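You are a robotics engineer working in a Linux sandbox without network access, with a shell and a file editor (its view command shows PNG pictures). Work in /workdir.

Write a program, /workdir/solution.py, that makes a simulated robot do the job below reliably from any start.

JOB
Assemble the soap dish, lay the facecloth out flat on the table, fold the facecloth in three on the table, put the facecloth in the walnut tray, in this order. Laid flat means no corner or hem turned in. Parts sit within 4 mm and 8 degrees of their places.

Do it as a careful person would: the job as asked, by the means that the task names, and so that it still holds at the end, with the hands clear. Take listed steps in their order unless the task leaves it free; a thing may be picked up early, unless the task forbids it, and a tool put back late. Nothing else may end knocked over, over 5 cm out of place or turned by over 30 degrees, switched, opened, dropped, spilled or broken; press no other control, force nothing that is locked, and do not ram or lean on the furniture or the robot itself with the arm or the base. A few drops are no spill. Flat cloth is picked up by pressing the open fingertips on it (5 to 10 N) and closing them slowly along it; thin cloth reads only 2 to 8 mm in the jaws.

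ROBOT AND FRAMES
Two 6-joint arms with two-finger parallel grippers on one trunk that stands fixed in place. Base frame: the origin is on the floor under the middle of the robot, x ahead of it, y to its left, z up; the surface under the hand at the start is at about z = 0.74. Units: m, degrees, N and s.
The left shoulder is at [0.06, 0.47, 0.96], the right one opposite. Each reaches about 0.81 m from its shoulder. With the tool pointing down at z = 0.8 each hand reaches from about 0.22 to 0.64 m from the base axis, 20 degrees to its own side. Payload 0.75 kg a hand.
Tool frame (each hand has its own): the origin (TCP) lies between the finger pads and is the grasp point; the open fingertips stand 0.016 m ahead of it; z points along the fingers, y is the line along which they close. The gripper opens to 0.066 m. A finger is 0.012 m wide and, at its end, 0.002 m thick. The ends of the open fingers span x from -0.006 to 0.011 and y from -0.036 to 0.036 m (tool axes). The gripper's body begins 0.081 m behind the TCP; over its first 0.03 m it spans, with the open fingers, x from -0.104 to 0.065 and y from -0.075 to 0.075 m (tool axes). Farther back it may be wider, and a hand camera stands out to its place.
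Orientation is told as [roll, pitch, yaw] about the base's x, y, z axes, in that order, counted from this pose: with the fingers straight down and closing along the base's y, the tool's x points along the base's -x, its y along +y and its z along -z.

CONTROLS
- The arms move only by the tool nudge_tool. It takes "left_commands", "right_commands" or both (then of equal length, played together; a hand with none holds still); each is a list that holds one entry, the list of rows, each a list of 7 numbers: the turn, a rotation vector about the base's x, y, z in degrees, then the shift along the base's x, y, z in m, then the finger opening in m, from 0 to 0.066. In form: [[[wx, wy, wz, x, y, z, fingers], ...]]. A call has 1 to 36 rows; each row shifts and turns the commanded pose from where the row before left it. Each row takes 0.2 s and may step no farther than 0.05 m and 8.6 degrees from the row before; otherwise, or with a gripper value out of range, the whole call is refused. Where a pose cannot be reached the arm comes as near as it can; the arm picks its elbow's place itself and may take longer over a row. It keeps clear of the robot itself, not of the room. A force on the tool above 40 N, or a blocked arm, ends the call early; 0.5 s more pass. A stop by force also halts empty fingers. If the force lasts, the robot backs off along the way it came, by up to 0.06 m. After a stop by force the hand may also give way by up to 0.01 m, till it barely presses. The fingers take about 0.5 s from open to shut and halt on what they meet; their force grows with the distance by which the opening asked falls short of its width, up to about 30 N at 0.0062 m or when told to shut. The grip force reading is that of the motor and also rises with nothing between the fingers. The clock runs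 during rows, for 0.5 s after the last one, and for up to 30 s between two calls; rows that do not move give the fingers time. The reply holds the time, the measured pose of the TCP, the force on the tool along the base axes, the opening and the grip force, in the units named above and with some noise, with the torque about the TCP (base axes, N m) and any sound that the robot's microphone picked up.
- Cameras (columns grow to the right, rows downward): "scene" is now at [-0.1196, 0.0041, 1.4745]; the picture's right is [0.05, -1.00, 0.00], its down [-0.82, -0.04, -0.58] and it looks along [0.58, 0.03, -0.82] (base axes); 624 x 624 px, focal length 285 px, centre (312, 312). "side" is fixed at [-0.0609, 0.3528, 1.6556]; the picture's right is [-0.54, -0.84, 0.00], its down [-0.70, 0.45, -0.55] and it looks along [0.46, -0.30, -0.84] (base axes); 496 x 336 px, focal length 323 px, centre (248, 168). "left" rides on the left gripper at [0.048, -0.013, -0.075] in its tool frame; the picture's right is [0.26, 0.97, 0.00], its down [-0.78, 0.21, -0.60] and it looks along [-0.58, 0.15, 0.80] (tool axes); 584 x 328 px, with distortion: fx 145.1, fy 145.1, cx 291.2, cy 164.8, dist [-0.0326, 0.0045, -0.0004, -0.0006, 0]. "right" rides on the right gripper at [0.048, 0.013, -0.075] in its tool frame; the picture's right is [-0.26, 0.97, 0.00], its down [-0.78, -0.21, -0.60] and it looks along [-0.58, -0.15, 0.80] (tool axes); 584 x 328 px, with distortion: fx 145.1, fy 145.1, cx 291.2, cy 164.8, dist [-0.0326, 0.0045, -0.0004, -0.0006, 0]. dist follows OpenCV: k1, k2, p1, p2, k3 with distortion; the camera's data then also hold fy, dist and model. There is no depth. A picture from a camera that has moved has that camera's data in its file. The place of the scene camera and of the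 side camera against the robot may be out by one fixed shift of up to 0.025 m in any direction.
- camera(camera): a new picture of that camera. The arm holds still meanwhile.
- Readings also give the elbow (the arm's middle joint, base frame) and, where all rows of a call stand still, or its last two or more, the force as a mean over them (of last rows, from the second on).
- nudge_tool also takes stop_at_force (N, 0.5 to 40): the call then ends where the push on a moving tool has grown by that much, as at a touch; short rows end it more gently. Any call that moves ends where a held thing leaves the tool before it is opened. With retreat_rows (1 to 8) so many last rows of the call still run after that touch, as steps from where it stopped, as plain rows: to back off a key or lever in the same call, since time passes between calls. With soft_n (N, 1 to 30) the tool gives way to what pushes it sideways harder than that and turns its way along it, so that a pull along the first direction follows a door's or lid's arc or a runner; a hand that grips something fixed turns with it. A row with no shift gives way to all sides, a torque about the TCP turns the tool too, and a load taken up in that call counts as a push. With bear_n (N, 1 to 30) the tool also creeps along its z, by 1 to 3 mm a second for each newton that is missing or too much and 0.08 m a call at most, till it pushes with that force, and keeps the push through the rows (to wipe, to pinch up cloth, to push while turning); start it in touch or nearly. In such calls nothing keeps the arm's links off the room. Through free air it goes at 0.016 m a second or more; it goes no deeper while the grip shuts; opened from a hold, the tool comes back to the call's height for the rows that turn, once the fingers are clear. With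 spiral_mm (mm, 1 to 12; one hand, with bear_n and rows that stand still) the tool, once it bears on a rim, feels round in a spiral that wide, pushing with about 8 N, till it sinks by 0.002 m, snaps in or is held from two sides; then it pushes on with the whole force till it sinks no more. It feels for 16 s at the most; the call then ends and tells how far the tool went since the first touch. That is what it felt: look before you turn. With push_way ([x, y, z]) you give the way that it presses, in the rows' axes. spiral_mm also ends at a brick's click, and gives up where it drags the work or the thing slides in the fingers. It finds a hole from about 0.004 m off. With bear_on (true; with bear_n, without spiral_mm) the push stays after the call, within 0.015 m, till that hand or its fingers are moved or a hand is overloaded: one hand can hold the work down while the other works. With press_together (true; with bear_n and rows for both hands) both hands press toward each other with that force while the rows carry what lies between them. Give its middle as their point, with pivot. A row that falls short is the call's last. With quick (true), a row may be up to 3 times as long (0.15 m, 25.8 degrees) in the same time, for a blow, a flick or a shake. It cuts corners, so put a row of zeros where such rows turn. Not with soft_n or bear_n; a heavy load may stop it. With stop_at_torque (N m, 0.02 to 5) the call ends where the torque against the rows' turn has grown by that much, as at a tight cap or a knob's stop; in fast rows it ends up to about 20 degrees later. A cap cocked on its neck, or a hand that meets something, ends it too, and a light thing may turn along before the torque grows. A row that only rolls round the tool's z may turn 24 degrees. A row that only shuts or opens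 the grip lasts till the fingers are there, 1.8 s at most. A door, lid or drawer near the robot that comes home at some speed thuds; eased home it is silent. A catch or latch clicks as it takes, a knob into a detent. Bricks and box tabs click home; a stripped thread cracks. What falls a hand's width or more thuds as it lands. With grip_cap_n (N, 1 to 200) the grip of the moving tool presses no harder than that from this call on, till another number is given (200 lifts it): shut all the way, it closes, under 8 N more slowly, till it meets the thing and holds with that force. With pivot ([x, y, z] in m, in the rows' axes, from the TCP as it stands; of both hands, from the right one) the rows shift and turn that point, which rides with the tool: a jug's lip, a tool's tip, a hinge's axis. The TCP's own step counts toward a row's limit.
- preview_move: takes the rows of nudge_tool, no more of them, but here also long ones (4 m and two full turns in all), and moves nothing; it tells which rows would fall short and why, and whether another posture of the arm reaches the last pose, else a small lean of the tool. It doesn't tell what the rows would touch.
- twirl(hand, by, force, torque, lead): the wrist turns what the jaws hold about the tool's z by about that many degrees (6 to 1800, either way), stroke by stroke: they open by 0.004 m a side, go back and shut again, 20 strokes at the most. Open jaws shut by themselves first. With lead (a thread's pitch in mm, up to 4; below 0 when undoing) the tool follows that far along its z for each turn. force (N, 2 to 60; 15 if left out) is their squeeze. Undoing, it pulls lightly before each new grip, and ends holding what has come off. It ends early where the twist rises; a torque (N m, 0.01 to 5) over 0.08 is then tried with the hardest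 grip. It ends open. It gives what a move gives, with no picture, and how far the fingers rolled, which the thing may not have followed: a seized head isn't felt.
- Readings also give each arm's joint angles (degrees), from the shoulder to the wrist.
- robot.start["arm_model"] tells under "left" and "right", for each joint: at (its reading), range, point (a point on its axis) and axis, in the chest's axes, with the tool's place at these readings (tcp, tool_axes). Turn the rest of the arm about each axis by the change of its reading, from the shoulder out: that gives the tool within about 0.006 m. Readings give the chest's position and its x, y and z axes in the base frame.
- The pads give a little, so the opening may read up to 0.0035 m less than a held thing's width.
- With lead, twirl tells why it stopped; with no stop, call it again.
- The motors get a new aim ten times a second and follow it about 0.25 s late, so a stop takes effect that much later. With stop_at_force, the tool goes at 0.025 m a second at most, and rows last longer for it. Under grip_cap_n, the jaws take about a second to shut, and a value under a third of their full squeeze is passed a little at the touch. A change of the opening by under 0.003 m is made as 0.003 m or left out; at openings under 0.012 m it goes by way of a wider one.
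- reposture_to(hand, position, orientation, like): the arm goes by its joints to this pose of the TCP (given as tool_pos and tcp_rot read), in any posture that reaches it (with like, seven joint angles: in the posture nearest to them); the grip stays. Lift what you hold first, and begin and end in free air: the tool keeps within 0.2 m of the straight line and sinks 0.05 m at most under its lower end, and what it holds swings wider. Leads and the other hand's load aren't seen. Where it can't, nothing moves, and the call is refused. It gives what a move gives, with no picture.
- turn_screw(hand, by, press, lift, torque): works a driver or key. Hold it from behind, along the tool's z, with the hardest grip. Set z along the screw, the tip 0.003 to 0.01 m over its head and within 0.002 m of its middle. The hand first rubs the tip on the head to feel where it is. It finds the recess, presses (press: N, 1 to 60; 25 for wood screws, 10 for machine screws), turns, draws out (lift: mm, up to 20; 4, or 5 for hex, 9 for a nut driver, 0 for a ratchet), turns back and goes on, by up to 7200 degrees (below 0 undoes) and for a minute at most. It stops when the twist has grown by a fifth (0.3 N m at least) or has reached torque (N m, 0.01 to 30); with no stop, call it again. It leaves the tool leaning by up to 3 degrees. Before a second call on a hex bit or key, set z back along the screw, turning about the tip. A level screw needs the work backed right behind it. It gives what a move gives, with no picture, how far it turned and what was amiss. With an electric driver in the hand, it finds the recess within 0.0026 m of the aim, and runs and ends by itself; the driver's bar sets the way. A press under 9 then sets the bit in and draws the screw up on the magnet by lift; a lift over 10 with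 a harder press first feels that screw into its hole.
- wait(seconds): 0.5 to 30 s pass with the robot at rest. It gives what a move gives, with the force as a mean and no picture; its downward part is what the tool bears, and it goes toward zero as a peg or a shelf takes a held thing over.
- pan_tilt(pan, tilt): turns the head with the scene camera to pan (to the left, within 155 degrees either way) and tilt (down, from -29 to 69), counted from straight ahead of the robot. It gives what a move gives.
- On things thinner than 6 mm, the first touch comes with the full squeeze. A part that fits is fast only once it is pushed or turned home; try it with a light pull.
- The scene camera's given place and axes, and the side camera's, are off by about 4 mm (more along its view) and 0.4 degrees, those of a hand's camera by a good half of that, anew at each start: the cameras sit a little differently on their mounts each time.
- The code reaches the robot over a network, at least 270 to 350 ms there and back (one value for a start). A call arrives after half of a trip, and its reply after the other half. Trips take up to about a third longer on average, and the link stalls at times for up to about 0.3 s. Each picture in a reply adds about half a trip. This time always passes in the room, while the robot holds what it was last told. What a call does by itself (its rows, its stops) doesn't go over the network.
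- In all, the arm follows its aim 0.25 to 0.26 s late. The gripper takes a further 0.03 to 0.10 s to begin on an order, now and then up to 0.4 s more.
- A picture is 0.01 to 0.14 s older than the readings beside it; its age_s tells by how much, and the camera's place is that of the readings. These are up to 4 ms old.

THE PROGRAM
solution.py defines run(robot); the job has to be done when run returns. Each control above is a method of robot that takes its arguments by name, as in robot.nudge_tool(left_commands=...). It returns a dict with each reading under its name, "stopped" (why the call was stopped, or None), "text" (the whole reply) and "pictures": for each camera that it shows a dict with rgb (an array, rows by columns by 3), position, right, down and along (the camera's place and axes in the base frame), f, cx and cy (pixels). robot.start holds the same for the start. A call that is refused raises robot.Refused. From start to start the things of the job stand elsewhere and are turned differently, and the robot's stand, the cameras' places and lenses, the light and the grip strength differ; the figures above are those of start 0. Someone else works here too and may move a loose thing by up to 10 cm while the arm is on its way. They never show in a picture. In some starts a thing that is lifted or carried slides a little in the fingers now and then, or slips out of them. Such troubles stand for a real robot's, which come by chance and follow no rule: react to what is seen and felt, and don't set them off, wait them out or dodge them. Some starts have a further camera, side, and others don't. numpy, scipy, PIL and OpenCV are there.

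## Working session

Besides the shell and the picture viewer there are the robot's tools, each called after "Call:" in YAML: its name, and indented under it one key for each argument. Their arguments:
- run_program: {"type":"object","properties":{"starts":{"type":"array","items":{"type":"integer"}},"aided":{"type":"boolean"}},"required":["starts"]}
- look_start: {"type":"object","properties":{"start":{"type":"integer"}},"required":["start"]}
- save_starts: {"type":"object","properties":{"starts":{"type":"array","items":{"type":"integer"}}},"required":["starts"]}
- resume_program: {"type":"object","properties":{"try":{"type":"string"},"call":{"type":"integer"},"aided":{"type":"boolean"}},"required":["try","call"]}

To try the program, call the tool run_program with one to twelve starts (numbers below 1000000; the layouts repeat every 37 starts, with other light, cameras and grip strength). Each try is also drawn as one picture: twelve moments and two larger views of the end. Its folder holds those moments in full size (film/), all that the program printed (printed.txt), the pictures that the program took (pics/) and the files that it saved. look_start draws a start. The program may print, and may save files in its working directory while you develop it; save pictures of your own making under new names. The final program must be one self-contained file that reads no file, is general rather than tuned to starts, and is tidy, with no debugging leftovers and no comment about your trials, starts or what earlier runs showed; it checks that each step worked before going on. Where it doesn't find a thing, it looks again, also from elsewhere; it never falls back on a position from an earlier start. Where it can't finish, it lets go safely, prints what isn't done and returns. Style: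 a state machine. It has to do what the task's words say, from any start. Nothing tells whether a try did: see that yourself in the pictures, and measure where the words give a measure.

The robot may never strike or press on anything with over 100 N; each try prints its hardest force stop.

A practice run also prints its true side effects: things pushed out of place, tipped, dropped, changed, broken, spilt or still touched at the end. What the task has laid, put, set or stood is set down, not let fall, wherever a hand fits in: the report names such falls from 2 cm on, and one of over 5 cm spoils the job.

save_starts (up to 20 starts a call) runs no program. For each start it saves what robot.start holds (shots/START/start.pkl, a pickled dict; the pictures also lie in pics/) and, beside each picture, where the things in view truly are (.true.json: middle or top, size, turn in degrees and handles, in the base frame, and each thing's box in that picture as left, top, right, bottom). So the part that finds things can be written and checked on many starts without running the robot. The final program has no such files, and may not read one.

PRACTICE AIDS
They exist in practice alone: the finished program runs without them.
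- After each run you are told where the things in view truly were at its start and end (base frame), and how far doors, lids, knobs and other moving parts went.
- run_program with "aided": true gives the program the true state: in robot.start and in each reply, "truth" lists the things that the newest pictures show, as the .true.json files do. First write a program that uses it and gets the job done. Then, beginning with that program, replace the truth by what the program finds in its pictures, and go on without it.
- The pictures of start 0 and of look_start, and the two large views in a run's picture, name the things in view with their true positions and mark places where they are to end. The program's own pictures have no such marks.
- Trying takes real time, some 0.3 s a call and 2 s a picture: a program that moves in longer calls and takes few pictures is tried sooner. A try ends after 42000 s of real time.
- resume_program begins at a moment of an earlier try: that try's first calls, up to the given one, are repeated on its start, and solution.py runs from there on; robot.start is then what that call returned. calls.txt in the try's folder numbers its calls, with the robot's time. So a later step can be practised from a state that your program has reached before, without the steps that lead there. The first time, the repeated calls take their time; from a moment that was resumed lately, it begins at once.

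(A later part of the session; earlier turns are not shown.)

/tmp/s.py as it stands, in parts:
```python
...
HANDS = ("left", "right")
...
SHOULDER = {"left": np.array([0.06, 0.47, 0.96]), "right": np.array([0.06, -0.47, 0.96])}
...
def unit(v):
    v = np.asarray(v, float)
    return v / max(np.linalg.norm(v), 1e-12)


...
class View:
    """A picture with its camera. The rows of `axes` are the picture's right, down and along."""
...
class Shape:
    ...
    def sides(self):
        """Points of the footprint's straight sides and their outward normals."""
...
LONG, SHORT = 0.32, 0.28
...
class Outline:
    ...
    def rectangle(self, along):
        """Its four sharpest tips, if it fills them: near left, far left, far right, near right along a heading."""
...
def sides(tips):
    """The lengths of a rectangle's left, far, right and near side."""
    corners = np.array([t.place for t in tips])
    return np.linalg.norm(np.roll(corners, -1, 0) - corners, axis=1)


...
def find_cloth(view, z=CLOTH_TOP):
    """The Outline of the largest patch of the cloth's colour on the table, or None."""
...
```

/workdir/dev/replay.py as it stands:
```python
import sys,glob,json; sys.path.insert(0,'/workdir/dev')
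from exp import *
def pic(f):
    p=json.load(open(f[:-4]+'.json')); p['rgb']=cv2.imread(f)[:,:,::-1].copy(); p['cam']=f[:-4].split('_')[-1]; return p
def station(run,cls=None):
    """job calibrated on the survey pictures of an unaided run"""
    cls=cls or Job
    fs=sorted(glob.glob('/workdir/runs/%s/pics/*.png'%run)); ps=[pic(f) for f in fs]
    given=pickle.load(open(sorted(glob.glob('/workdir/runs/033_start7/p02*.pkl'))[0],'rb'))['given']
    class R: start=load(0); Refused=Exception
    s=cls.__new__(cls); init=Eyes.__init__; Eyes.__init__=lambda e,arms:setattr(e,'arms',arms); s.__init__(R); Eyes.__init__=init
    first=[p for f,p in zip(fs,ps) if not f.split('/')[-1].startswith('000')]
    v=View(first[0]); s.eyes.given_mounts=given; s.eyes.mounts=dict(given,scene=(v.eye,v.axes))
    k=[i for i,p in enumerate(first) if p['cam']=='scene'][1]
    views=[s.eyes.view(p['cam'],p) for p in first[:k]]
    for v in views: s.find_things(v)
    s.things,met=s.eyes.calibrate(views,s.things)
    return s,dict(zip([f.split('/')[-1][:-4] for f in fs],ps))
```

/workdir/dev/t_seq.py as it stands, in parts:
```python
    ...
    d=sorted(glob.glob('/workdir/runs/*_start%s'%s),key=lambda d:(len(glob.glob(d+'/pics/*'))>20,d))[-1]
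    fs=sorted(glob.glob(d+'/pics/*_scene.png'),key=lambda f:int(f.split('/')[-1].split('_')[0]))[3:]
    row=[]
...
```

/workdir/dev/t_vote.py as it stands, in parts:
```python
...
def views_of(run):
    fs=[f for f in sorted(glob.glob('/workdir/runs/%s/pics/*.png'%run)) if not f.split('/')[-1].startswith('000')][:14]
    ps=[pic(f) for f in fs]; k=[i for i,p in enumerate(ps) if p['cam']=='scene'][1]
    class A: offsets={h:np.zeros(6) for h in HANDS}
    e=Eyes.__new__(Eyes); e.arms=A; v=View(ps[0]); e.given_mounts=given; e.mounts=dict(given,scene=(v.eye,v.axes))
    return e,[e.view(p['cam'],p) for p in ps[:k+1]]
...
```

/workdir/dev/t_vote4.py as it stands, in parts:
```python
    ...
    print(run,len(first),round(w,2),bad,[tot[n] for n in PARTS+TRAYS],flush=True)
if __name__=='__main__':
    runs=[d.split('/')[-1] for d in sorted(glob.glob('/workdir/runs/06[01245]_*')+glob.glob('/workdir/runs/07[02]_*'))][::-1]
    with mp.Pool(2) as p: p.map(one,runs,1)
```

Call:
run_program:
  starts: [612,613,614,615,616,617,618,619,620,621,622,623]

```text
start 612: the program ran to its end; ended at 345 s after 150 calls; force stops 0; side effects: none; picture: runs/074_start612/film.png
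truly, at the start (base frame, m): china soap dish middle [0.274, 0.133, 0.755], turned -1.0 degrees; bamboo soap rack middle [0.275, 0.233, 0.756], turned -1.0 degrees; pink rose soap middle [0.276, 0.321, 0.758], turned -1.0 degrees; facecloth middle [0.549, 0.226, 0.758], its own corners [[0.661, 0.229, 0.744], [0.552, 0.273, 0.743], [0.555, 0.283, 0.759], [0.475, 0.085, 0.744]], 35% lying open; table top [0.588, -0.229, 0.74], turned 90.0 degrees; walnut tray top [0.391, -0.42, 0.746], turned 97.0 degrees; grey soap tray middle [0.275, 0.221, 0.746], turned -91.0 degrees; walnut tray middle [0.391, -0.42, 0.753], turned -83.0 degrees
truly, at the end (base frame, m): china soap dish middle [0.274, 0.131, 0.755], turned -1.0 degrees; bamboo soap rack middle [0.272, 0.131, 0.762], turned 0.0 degrees; pink rose soap middle [0.271, 0.131, 0.785], turned -1.0 degrees; facecloth middle [0.391, -0.418, 0.756], its own corners [[0.517, -0.35, 0.756], [0.247, -0.405, 0.756], [0.262, -0.488, 0.768], [0.531, -0.442, 0.766]], 35% lying open; table top [0.588, -0.229, 0.74], turned 90.0 degrees; walnut tray top [0.391, -0.42, 0.746], turned 97.0 degrees; walnut tray middle [0.391, -0.42, 0.753], turned -83.0 degrees
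The job is done.

start 613: the program ran to its end; ended at 367 s after 149 calls; force stops 0; side effects: none; picture: runs/074_start613/film.png
truly, at the start (base frame, m): china soap dish middle [0.318, 0.23, 0.755], turned 7.0 degrees; bamboo soap rack middle [0.305, 0.329, 0.756], turned 7.0 degrees; pink rose soap middle [0.294, 0.416, 0.758], turned 7.0 degrees; facecloth middle [0.537, 0.339, 0.758], its own corners [[0.647, 0.307, 0.743], [0.551, 0.386, 0.743], [0.548, 0.393, 0.759], [0.455, 0.212, 0.743]], 35% lying open; table top [0.588, -0.129, 0.74], turned 90.0 degrees; walnut tray top [0.409, -0.352, 0.746], turned 88.0 degrees; grey soap tray middle [0.307, 0.317, 0.746], turned -83.0 degrees; walnut tray middle [0.409, -0.352, 0.753], turned -92.0 degrees
truly, at the end (base frame, m): china soap dish middle [0.318, 0.226, 0.755], turned 7.0 degrees; bamboo soap rack middle [0.318, 0.226, 0.762], turned 7.0 degrees; pink rose soap middle [0.319, 0.225, 0.785], turned 7.0 degrees; facecloth middle [0.416, -0.344, 0.756], its own corners [[0.543, -0.414, 0.76], [0.269, -0.391, 0.759], [0.277, -0.299, 0.758], [0.547, -0.325, 0.771]], 36% lying open; table top [0.588, -0.129, 0.74], turned 90.0 degrees; walnut tray top [0.409, -0.352, 0.746], turned 88.0 degrees
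The job is done.

start 614: the program ran to its end; ended at 350 s after 149 calls; force stops 0; side effects: none; picture: runs/074_start614/film.png
truly, at the start (base frame, m): china soap dish middle [0.275, 0.233, 0.755], turned -6.0 degrees; bamboo soap rack middle [0.285, 0.332, 0.756], turned -6.0 degrees; pink rose soap middle [0.294, 0.42, 0.758], turned -6.0 degrees; facecloth middle [0.518, 0.364, 0.757], its own corners [[0.634, 0.348, 0.745], [0.531, 0.409, 0.743], [0.54, 0.443, 0.76], [0.444, 0.239, 0.744]], 34% lying open; table top [0.588, -0.129, 0.74], turned 90.0 degrees; walnut tray top [0.442, -0.384, 0.746], turned 72.0 degrees; grey soap tray middle [0.284, 0.32, 0.746], turned -96.0 degrees; walnut tray middle [0.442, -0.384, 0.753], turned -108.0 degrees
truly, at the end (base frame, m): china soap dish middle [0.275, 0.231, 0.755], turned -5.0 degrees; bamboo soap rack middle [0.275, 0.231, 0.762], turned -5.0 degrees; pink rose soap middle [0.274, 0.231, 0.785], turned -5.0 degrees; facecloth middle [0.44, -0.389, 0.756], its own corners [[0.585, -0.38, 0.755], [0.317, -0.315, 0.759], [0.292, -0.404, 0.769], [0.558, -0.468, 0.773]], 35% lying open; table top [0.588, -0.129, 0.74], turned 90.0 degrees; walnut tray top [0.442, -0.384, 0.746], turned 72.0 degrees
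The job is done.

start 615: the program ran to its end; ended at 355 s after 149 calls; force stops 0; side effects: none; picture: runs/074_start615/film.png
truly, at the start (base frame, m): china soap dish middle [0.313, 0.199, 0.755], turned -3.0 degrees; bamboo soap rack middle [0.319, 0.299, 0.756], turned -3.0 degrees; pink rose soap middle [0.323, 0.387, 0.758], turned -3.0 degrees; facecloth middle [0.524, 0.362, 0.757], its own corners [[0.634, 0.328, 0.747], [0.545, 0.402, 0.743], [0.51, 0.496, 0.769], [0.421, 0.248, 0.744]], 37% lying open; table top [0.588, -0.129, 0.74], turned 90.0 degrees; walnut tray top [0.403, -0.355, 0.746], turned 67.0 degrees; grey soap tray middle [0.318, 0.287, 0.746], turned -93.0 degrees
truly, at the end (base frame, m): china soap dish middle [0.313, 0.197, 0.755], turned -3.0 degrees; bamboo soap rack middle [0.311, 0.198, 0.762], turned -3.0 degrees; pink rose soap middle [0.312, 0.197, 0.785], turned -3.0 degrees; facecloth middle [0.408, -0.356, 0.756], its own corners [[0.511, -0.452, 0.768], [0.263, -0.337, 0.77], [0.295, -0.264, 0.756], [0.545, -0.379, 0.771]], 36% lying open; table top [0.588, -0.129, 0.74], turned 90.0 degrees; walnut tray top [0.403, -0.355, 0.746], turned 67.0 degrees
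The job is done.

start 616: the program ran to its end; ended at 335 s after 150 calls; force stops 0; side effects: none; picture: runs/074_start616/film.png
truly, at the start (base frame, m): china soap dish middle [0.283, 0.199, 0.755], turned -3.0 degrees; bamboo soap rack middle [0.289, 0.299, 0.756], turned -3.0 degrees; pink rose soap middle [0.294, 0.387, 0.758], turned -3.0 degrees; facecloth middle [0.562, 0.26, 0.757], its own corners [[0.681, 0.263, 0.745], [0.567, 0.303, 0.742], [0.571, 0.33, 0.762], [0.496, 0.126, 0.744]], 35% lying open; table top [0.588, -0.178, 0.74], turned 90.0 degrees; walnut tray top [0.431, -0.372, 0.746], turned 102.0 degrees; grey soap tray middle [0.288, 0.287, 0.746], turned -93.0 degrees
truly, at the end (base frame, m): china soap dish middle [0.283, 0.201, 0.755], turned -3.0 degrees; bamboo soap rack middle [0.284, 0.2, 0.762], turned -3.0 degrees; pink rose soap middle [0.284, 0.2, 0.785], turned -3.0 degrees; facecloth middle [0.437, -0.377, 0.756], its own corners [[0.574, -0.402, 0.772], [0.302, -0.448, 0.767], [0.292, -0.367, 0.755], [0.555, -0.308, 0.762]], 35% lying open; table top [0.588, -0.178, 0.74], turned 90.0 degrees; walnut tray top [0.431, -0.372, 0.746], turned 102.0 degrees
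The job is done.

start 617: the program ran to its end; ended at 417 s after 174 calls; force stops 0; side effects: none; picture: runs/074_start617/film.png
truly, at the start (base frame, m): china soap dish middle [0.281, 0.136, 0.755], turned -3.0 degrees; bamboo soap rack middle [0.287, 0.236, 0.756], turned -3.0 degrees; pink rose soap middle [0.292, 0.324, 0.758], turned -3.0 degrees; facecloth middle [0.561, 0.236, 0.757], its own corners [[0.68, 0.199, 0.743], [0.582, 0.28, 0.743], [0.578, 0.325, 0.755], [0.496, 0.116, 0.743]], 34% lying open; table top [0.588, -0.229, 0.74], turned 90.0 degrees; walnut tray top [0.434, -0.423, 0.746], turned 95.0 degrees; grey soap tray middle [0.286, 0.224, 0.746], turned -93.0 degrees; walnut tray middle [0.434, -0.423, 0.753], turned -85.0 degrees
truly, at the end (base frame, m): china soap dish middle [0.281, 0.133, 0.755], turned -3.0 degrees; bamboo soap rack middle [0.281, 0.132, 0.762], turned -3.0 degrees; pink rose soap middle [0.281, 0.132, 0.785], turned -4.0 degrees; facecloth middle [0.437, -0.427, 0.755], its own corners [[0.561, -0.374, 0.755], [0.292, -0.406, 0.757], [0.307, -0.505, 0.754], [0.578, -0.468, 0.76]], 36% lying open; table top [0.588, -0.229, 0.74], turned 90.0 degrees; walnut tray top [0.434, -0.423, 0.746], turned 95.0 degrees; walnut tray middle [0.434, -0.423, 0.753], turned -85.0 degrees
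The job is done.

start 618: the program ran to its end; ended at 376 s after 185 calls; force stops 0; side effects: none; picture: runs/074_start618/film.png
truly, at the start (base frame, m): china soap dish middle [0.306, 0.197, 0.755], turned 2.0 degrees; bamboo soap rack middle [0.302, 0.297, 0.756], turned 2.0 degrees; pink rose soap middle [0.298, 0.385, 0.758], turned 2.0 degrees; facecloth middle [0.533, 0.27, 0.758], its own corners [[0.654, 0.251, 0.743], [0.533, 0.307, 0.743], [0.542, 0.342, 0.763], [0.498, 0.138, 0.743]], 33% lying open; table top [0.588, -0.178, 0.74], turned 90.0 degrees; walnut tray top [0.389, -0.384, 0.746], turned 104.0 degrees; grey soap tray middle [0.302, 0.285, 0.746], turned -88.0 degrees; walnut tray middle [0.389, -0.384, 0.753], turned -76.0 degrees
truly, at the end (base frame, m): china soap dish middle [0.307, 0.195, 0.755], turned 2.0 degrees; bamboo soap rack middle [0.304, 0.195, 0.762], turned 2.0 degrees; pink rose soap middle [0.304, 0.196, 0.785], turned 3.0 degrees; facecloth middle [0.386, -0.38, 0.759], its own corners [[0.508, -0.315, 0.767], [0.251, -0.391, 0.772], [0.264, -0.467, 0.754], [0.526, -0.414, 0.765]], 34% lying open; table top [0.588, -0.178, 0.74], turned 90.0 degrees; walnut tray top [0.389, -0.384, 0.746], turned 104.0 degrees; walnut tray middle [0.389, -0.384, 0.753], turned -76.0 degrees
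The job is done.

start 619: the program ran to its end; ended at 392 s after 163 calls; force stops 0; side effects: none; picture: runs/074_start619/film.png
truly, at the start (base frame, m): china soap dish middle [0.257, 0.184, 0.755], turned 4.0 degrees; bamboo soap rack middle [0.25, 0.284, 0.756], turned 4.0 degrees; pink rose soap middle [0.243, 0.371, 0.758], turned 4.0 degrees; facecloth middle [0.517, 0.257, 0.76], its own corners [[0.614, 0.28, 0.756], [0.512, 0.312, 0.743], [0.532, 0.344, 0.766], [0.456, 0.144, 0.743]], 28% lying open; table top [0.538, -0.178, 0.74], turned 90.0 degrees; walnut tray top [0.4, -0.416, 0.746], turned 66.0 degrees; grey soap tray middle [0.251, 0.272, 0.746], turned -86.0 degrees; walnut tray middle [0.4, -0.416, 0.753], turned -114.0 degrees
truly, at the end (base frame, m): china soap dish middle [0.258, 0.182, 0.755], turned 4.0 degrees; bamboo soap rack middle [0.257, 0.181, 0.762], turned 4.0 degrees; pink rose soap middle [0.258, 0.18, 0.785], turned 4.0 degrees; facecloth middle [0.408, -0.408, 0.755], its own corners [[0.3, -0.309, 0.755], [0.537, -0.431, 0.765], [0.505, -0.517, 0.767], [0.256, -0.398, 0.761]], 36% lying open; table top [0.538, -0.178, 0.74], turned 90.0 degrees; walnut tray top [0.4, -0.416, 0.746], turned 66.0 degrees; walnut tray middle [0.4, -0.416, 0.753], turned -114.0 degrees
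The job is done.

start 620: the program ran to its end; ended at 354 s after 149 calls; force stops 0; side effects: none; picture: runs/074_start620/film.png
truly, at the start (base frame, m): china soap dish middle [0.279, 0.226, 0.755], turned 0.0 degrees; bamboo soap rack middle [0.279, 0.326, 0.756], turned 0.0 degrees; pink rose soap middle [0.28, 0.414, 0.758], turned 0.0 degrees; facecloth middle [0.537, 0.338, 0.758], its own corners [[0.631, 0.3, 0.761], [0.557, 0.382, 0.743], [0.585, 0.408, 0.765], [0.471, 0.233, 0.743]], 32% lying open; table top [0.588, -0.128, 0.74], turned 90.0 degrees; walnut tray top [0.449, -0.358, 0.746], turned 91.0 degrees; grey soap tray middle [0.279, 0.314, 0.746], turned -90.0 degrees; walnut tray middle [0.449, -0.358, 0.753], turned -89.0 degrees
truly, at the end (base frame, m): china soap dish middle [0.279, 0.224, 0.755], turned 0.0 degrees; bamboo soap rack middle [0.279, 0.224, 0.762], turned 0.0 degrees; pink rose soap middle [0.279, 0.224, 0.785], turned 0.0 degrees; facecloth middle [0.45, -0.358, 0.756], its own corners [[0.583, -0.31, 0.756], [0.308, -0.326, 0.755], [0.313, -0.415, 0.765], [0.584, -0.401, 0.772]], 35% lying open; table top [0.588, -0.128, 0.74], turned 90.0 degrees; walnut tray top [0.449, -0.358, 0.746], turned 91.0 degrees
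The job is done.

start 621: the program ran to its end; ended at 350 s after 149 calls; force stops 0; side effects: none; picture: runs/074_start621/film.png
truly, at the start (base frame, m): china soap dish middle [0.314, 0.25, 0.755], turned 6.0 degrees; bamboo soap rack middle [0.304, 0.349, 0.756], turned 6.0 degrees; pink rose soap middle [0.295, 0.437, 0.758], turned 6.0 degrees; facecloth middle [0.529, 0.305, 0.757], its own corners [[0.645, 0.313, 0.747], [0.533, 0.352, 0.743], [0.531, 0.374, 0.762], [0.451, 0.163, 0.744]], 36% lying open; table top [0.588, -0.128, 0.74], turned 90.0 degrees; walnut tray top [0.42, -0.356, 0.746], turned 81.0 degrees; grey soap tray middle [0.305, 0.337, 0.746], turned -84.0 degrees; walnut tray middle [0.42, -0.356, 0.753], turned -99.0 degrees
truly, at the end (base frame, m): china soap dish middle [0.314, 0.247, 0.755], turned 6.0 degrees; bamboo soap rack middle [0.314, 0.246, 0.762], turned 6.0 degrees; pink rose soap middle [0.314, 0.246, 0.785], turned 6.0 degrees; facecloth middle [0.422, -0.341, 0.756], its own corners [[0.542, -0.427, 0.749], [0.275, -0.378, 0.755], [0.283, -0.31, 0.768], [0.554, -0.35, 0.763]], 36% lying open; table top [0.588, -0.128, 0.74], turned 90.0 degrees; walnut tray top [0.42, -0.356, 0.746], turned 81.0 degrees
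The job is done.

start 622: the program ran to its end; ended at 347 s after 149 calls; force stops 0; side effects: none; picture: runs/074_start622/film.png
truly, at the start (base frame, m): china soap dish middle [0.317, 0.227, 0.755], turned 0.0 degrees; bamboo soap rack middle [0.317, 0.327, 0.756], turned 0.0 degrees; pink rose soap middle [0.316, 0.415, 0.758], turned 0.0 degrees; facecloth middle [0.51, 0.358, 0.757], its own corners [[0.623, 0.335, 0.745], [0.528, 0.402, 0.743], [0.49, 0.491, 0.768], [0.402, 0.239, 0.743]], 37% lying open; table top [0.588, -0.129, 0.74], turned 90.0 degrees; walnut tray top [0.407, -0.363, 0.746], turned 70.0 degrees; grey soap tray middle [0.317, 0.315, 0.746], turned -90.0 degrees
truly, at the end (base frame, m): china soap dish middle [0.318, 0.224, 0.755], turned 0.0 degrees; bamboo soap rack middle [0.317, 0.223, 0.762], turned 0.0 degrees; pink rose soap middle [0.317, 0.222, 0.785], turned 0.0 degrees; facecloth middle [0.415, -0.359, 0.756], its own corners [[0.512, -0.462, 0.771], [0.268, -0.337, 0.769], [0.306, -0.264, 0.755], [0.553, -0.381, 0.772]], 35% lying open; table top [0.588, -0.129, 0.74], turned 90.0 degrees; walnut tray top [0.407, -0.363, 0.746], turned 70.0 degrees
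The job is done.

start 623: the program ran to its end; ended at 357 s after 150 calls; force stops 0; side effects: none; picture: runs/074_start623/film.png
truly, at the start (base frame, m): china soap dish middle [0.32, 0.24, 0.755], turned 6.0 degrees; bamboo soap rack middle [0.31, 0.339, 0.756], turned 6.0 degrees; pink rose soap middle [0.301, 0.427, 0.758], turned 6.0 degrees; facecloth middle [0.561, 0.348, 0.758], its own corners [[0.685, 0.292, 0.743], [0.577, 0.383, 0.742], [0.595, 0.417, 0.763], [0.498, 0.233, 0.743]], 36% lying open; table top [0.588, -0.129, 0.74], turned 90.0 degrees; walnut tray top [0.424, -0.38, 0.746], turned 92.0 degrees; grey soap tray middle [0.311, 0.327, 0.746], turned -84.0 degrees
truly, at the end (base frame, m): china soap dish middle [0.32, 0.239, 0.755], turned 6.0 degrees; bamboo soap rack middle [0.32, 0.238, 0.762], turned 6.0 degrees; pink rose soap middle [0.321, 0.239, 0.785], turned 6.0 degrees; facecloth middle [0.422, -0.371, 0.757], its own corners [[0.553, -0.351, 0.77], [0.278, -0.349, 0.768], [0.288, -0.432, 0.752], [0.555, -0.426, 0.749]], 34% lying open; table top [0.588, -0.129, 0.74], turned 90.0 degrees; walnut tray top [0.424, -0.38, 0.746], turned 92.0 degrees
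The job is done.
```

```bash
cd /workdir/dev && python3 t_final.py 074 0 6 && cp ../view/s.png ../view/t.png && python3 t_final.py 074 6 12
```

```text
(no output)
```

View /workdir/view/t.png

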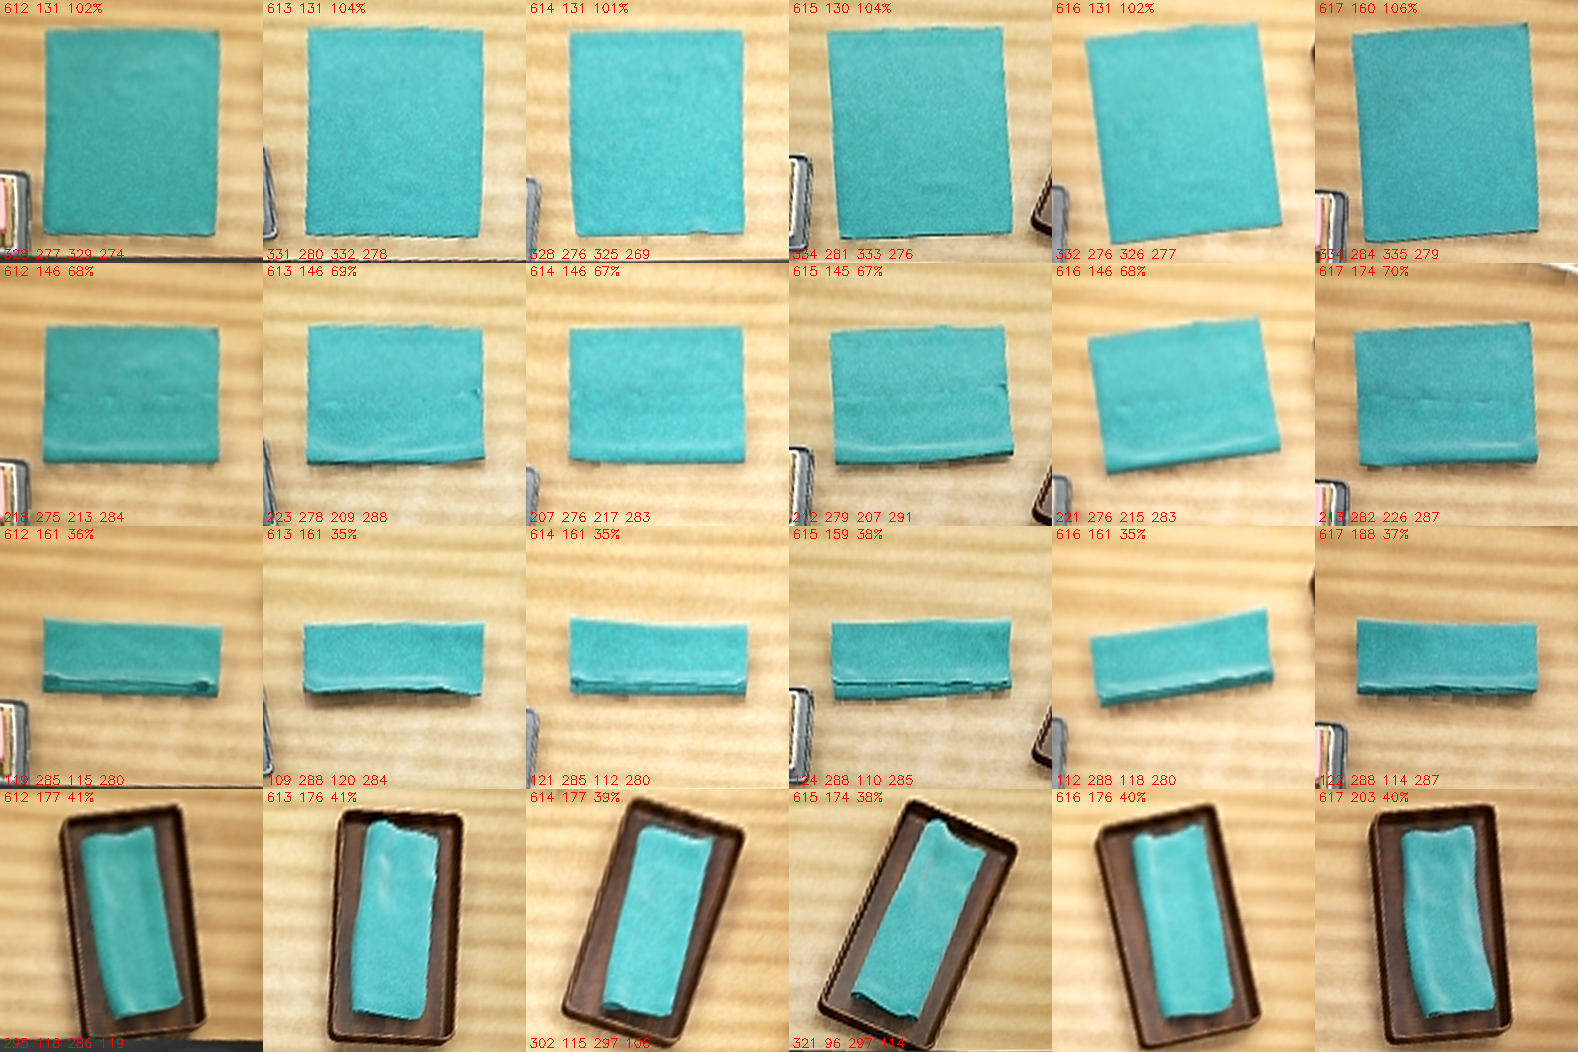

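View /workdir/view/s.png

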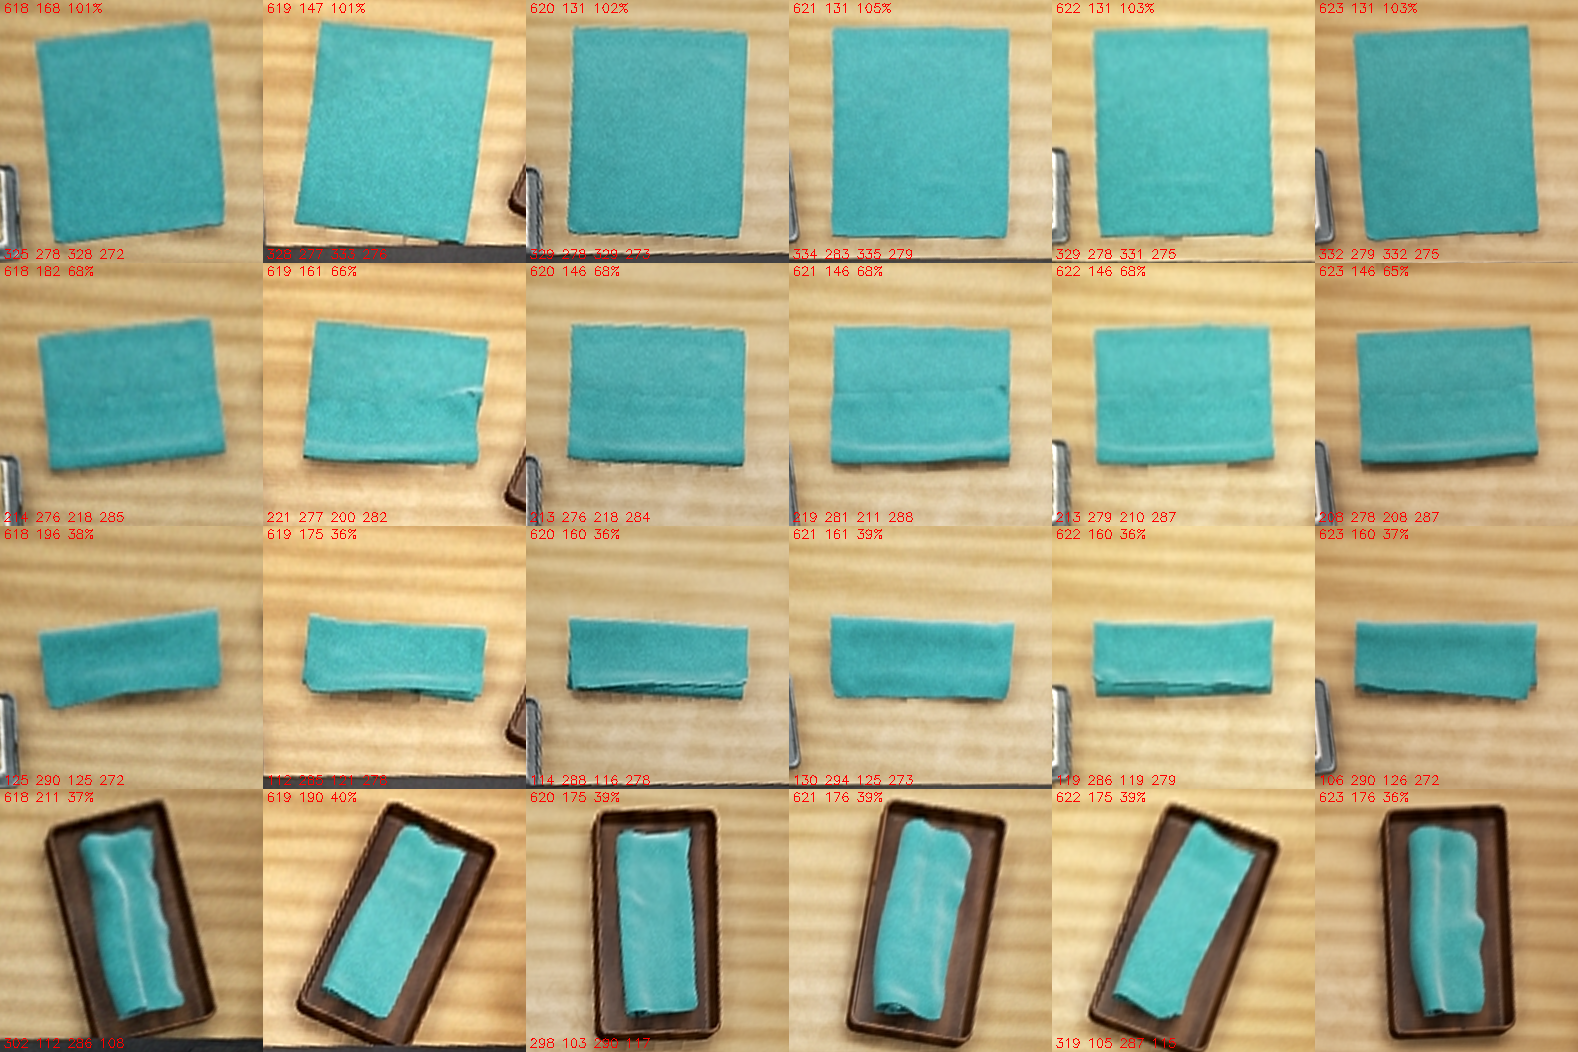

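```bash
cd /workdir/dev && cat > t_hem.py <<'E'
from rerun import *
import multiprocessing as mp
cv2.setNumThreads(1)
def one(d):
    fs=sorted(glob.glob(d+'/pics/*_scene.png'))[-7:]
    O=[find_cloth(View(pic(f))) for f in fs]; a=[o.area/(LONG*SHORT) if o else 0 for o in O]
    for i in range(len(a)-3,-1,-1):
        if a[i]>0.95 and 0.6<a[i+1]<0.75 and 0.3<a[i+2]<0.45:
            R=[O[i+k].rectangle(0) for k in range(3)]
            if not all(R): return None
            C=[np.array([t.place for t in r]) for r in R]
            u=unit((C[0][1]+C[0][2]-C[0][0]-C[0][3]))
            scale=np.mean(sides(R[0])[[0,2]])/0.326
            allf=sorted(glob.glob(d+'/pics/*.png')); k=allf.index(fs[i+1]); lean=[]
            for f in allf[k+1:k+3]:
                p=pic(f); lean.append(np.round(np.array(p['along']),2).tolist())
            return d[-3:],((C[1][[1,2]]-C[1][[0,3]])@u/scale*1000),((C[2][[1,2]]-C[1][[0,3]])@u/scale*1000),((C[2][[0,3]]-C[1][[0,3]])@u/scale*1000),C[1][[1,2]],lean
if __name__=='__main__':
    ds=sorted(glob.glob('/workdir/runs/06[01245]_*')+glob.glob('/workdir/runs/07[024]_*'))
    with mp.Pool(2) as p: X=[x for x in p.map(one,ds) if x]
    pickle.dump(X,open('/tmp/hem.pkl','wb'))
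    L,W,N=(np.array([x[k] for x in X]) for k in (1,2,3)); H=2*W-L
    print(len(X),'L1',L.mean(0).round(),L.std(0).round(1),'crease',W.mean(0).round(),W.std(0).round(1),'hem',H.mean(0).round(),H.std(0).round(1),'corr l/r',np.corrcoef(H.T)[0,1].round(2),'corr with L1',np.corrcoef(H.mean(1),L.mean(1))[0,1].round(2))
    print(np.histogram(H.mean(1),np.arange(-10,50,4)))
    reach=np.array([[np.linalg.norm(x[4][k]-SHOULDER[h][:2]) for k,h in enumerate(HANDS)] for x in X])
    print('corr with reach',[np.corrcoef(H[:,k],reach[:,k])[0,1].round(2) for k in (0,1)])
    for x,h,r in sorted(zip(X,H,reach),key=lambda e:e[1].mean())[:22]: print(x[0],int(x[0])%37,x[1].round(),x[2].round(),h.round(),x[3].round(),r.round(2))
E
OMP_NUM_THREADS=1 python3 t_hem.py
```

```text
92 L1 [212. 210.] [5.3 6.7] crease [128. 128.] [6.6 7. ] hem [44. 46.] [14.4 14.3] corr l/r -0.02 corr with L1 -0.13
(array([ 0,  0,  0,  0,  0,  0,  0,  0,  2,  5,  8, 11,  6, 13]), array([-10,  -6,  -2,   2,   6,  10,  14,  18,  22,  26,  30,  34,  38,  42,  46]))
corr with reach [np.float64(0.06), np.float64(0.16)]
238 16 [218. 197.] [119. 112.] [20. 26.] [14.  9.] [0.62 0.59]
323 27 [208. 207.] [111. 121.] [13. 34.] [-17.  10.] [0.65 0.55]
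256 34 [219. 216.] [125. 119.] [32. 21.] [ 7. 15.] [0.6  0.63]
263 4 [219. 205.] [119. 121.] [19. 36.] [-3. 14.] [0.6  0.59]
329 33 [206. 209.] [115. 120.] [25. 31.] [ 4. 10.] [0.67 0.64]
504 23 [205. 205.] [116. 118.] [28. 31.] [-7.  3.] [0.62 0.63]
621 29 [213. 206.] [126. 114.] [38. 21.] [-1. -7.] [0.63 0.61]
257 35 [211. 211.] [125. 117.] [39. 22.] [ 7. -8.] [0.65 0.64]
604 12 [213. 221.] [120. 128.] [27. 36.] [-4. 17.] [0.61 0.62]
237 15 [220. 217.] [122. 128.] [25. 38.] [11. 12.] [0.68 0.63]
507 26 [215. 218.] [125. 124.] [34. 30.] [17. 12.] [0.63 0.65]
259 0 [220. 207.] [129. 116.] [39. 26.] [13.  2.] [0.64 0.57]
606 14 [208. 217.] [118. 127.] [28. 37.] [-12.   2.] [0.68 0.59]
254 32 [206. 207.] [113. 127.] [20. 47.] [-12.  10.] [0.67 0.61]
242 20 [213. 216.] [132. 116.] [50. 17.] [ 5. -1.] [0.67 0.58]
623 31 [205. 205.] [127. 111.] [50. 18.] [23. -9.] [0.6  0.62]
407 0 [214. 206.] [121. 124.] [28. 42.] [13.  4.] [0.65 0.61]
341 8 [227. 198.] [123. 124.] [19. 51.] [ 5. 12.] [0.63 0.62]
619 27 [218. 197.] [128. 115.] [38. 32.] [18. -5.] [0.68 0.53]
503 22 [213. 213.] [126. 123.] [38. 34.] [-1. -2.] [0.63 0.63]
418 11 [211. 204.] [124. 120.] [37. 35.] [6. 4.] [0.62 0.63]
267 8 [214. 211.] [126. 123.] [38. 34.] [14. 18.] [0.63 0.65]
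```

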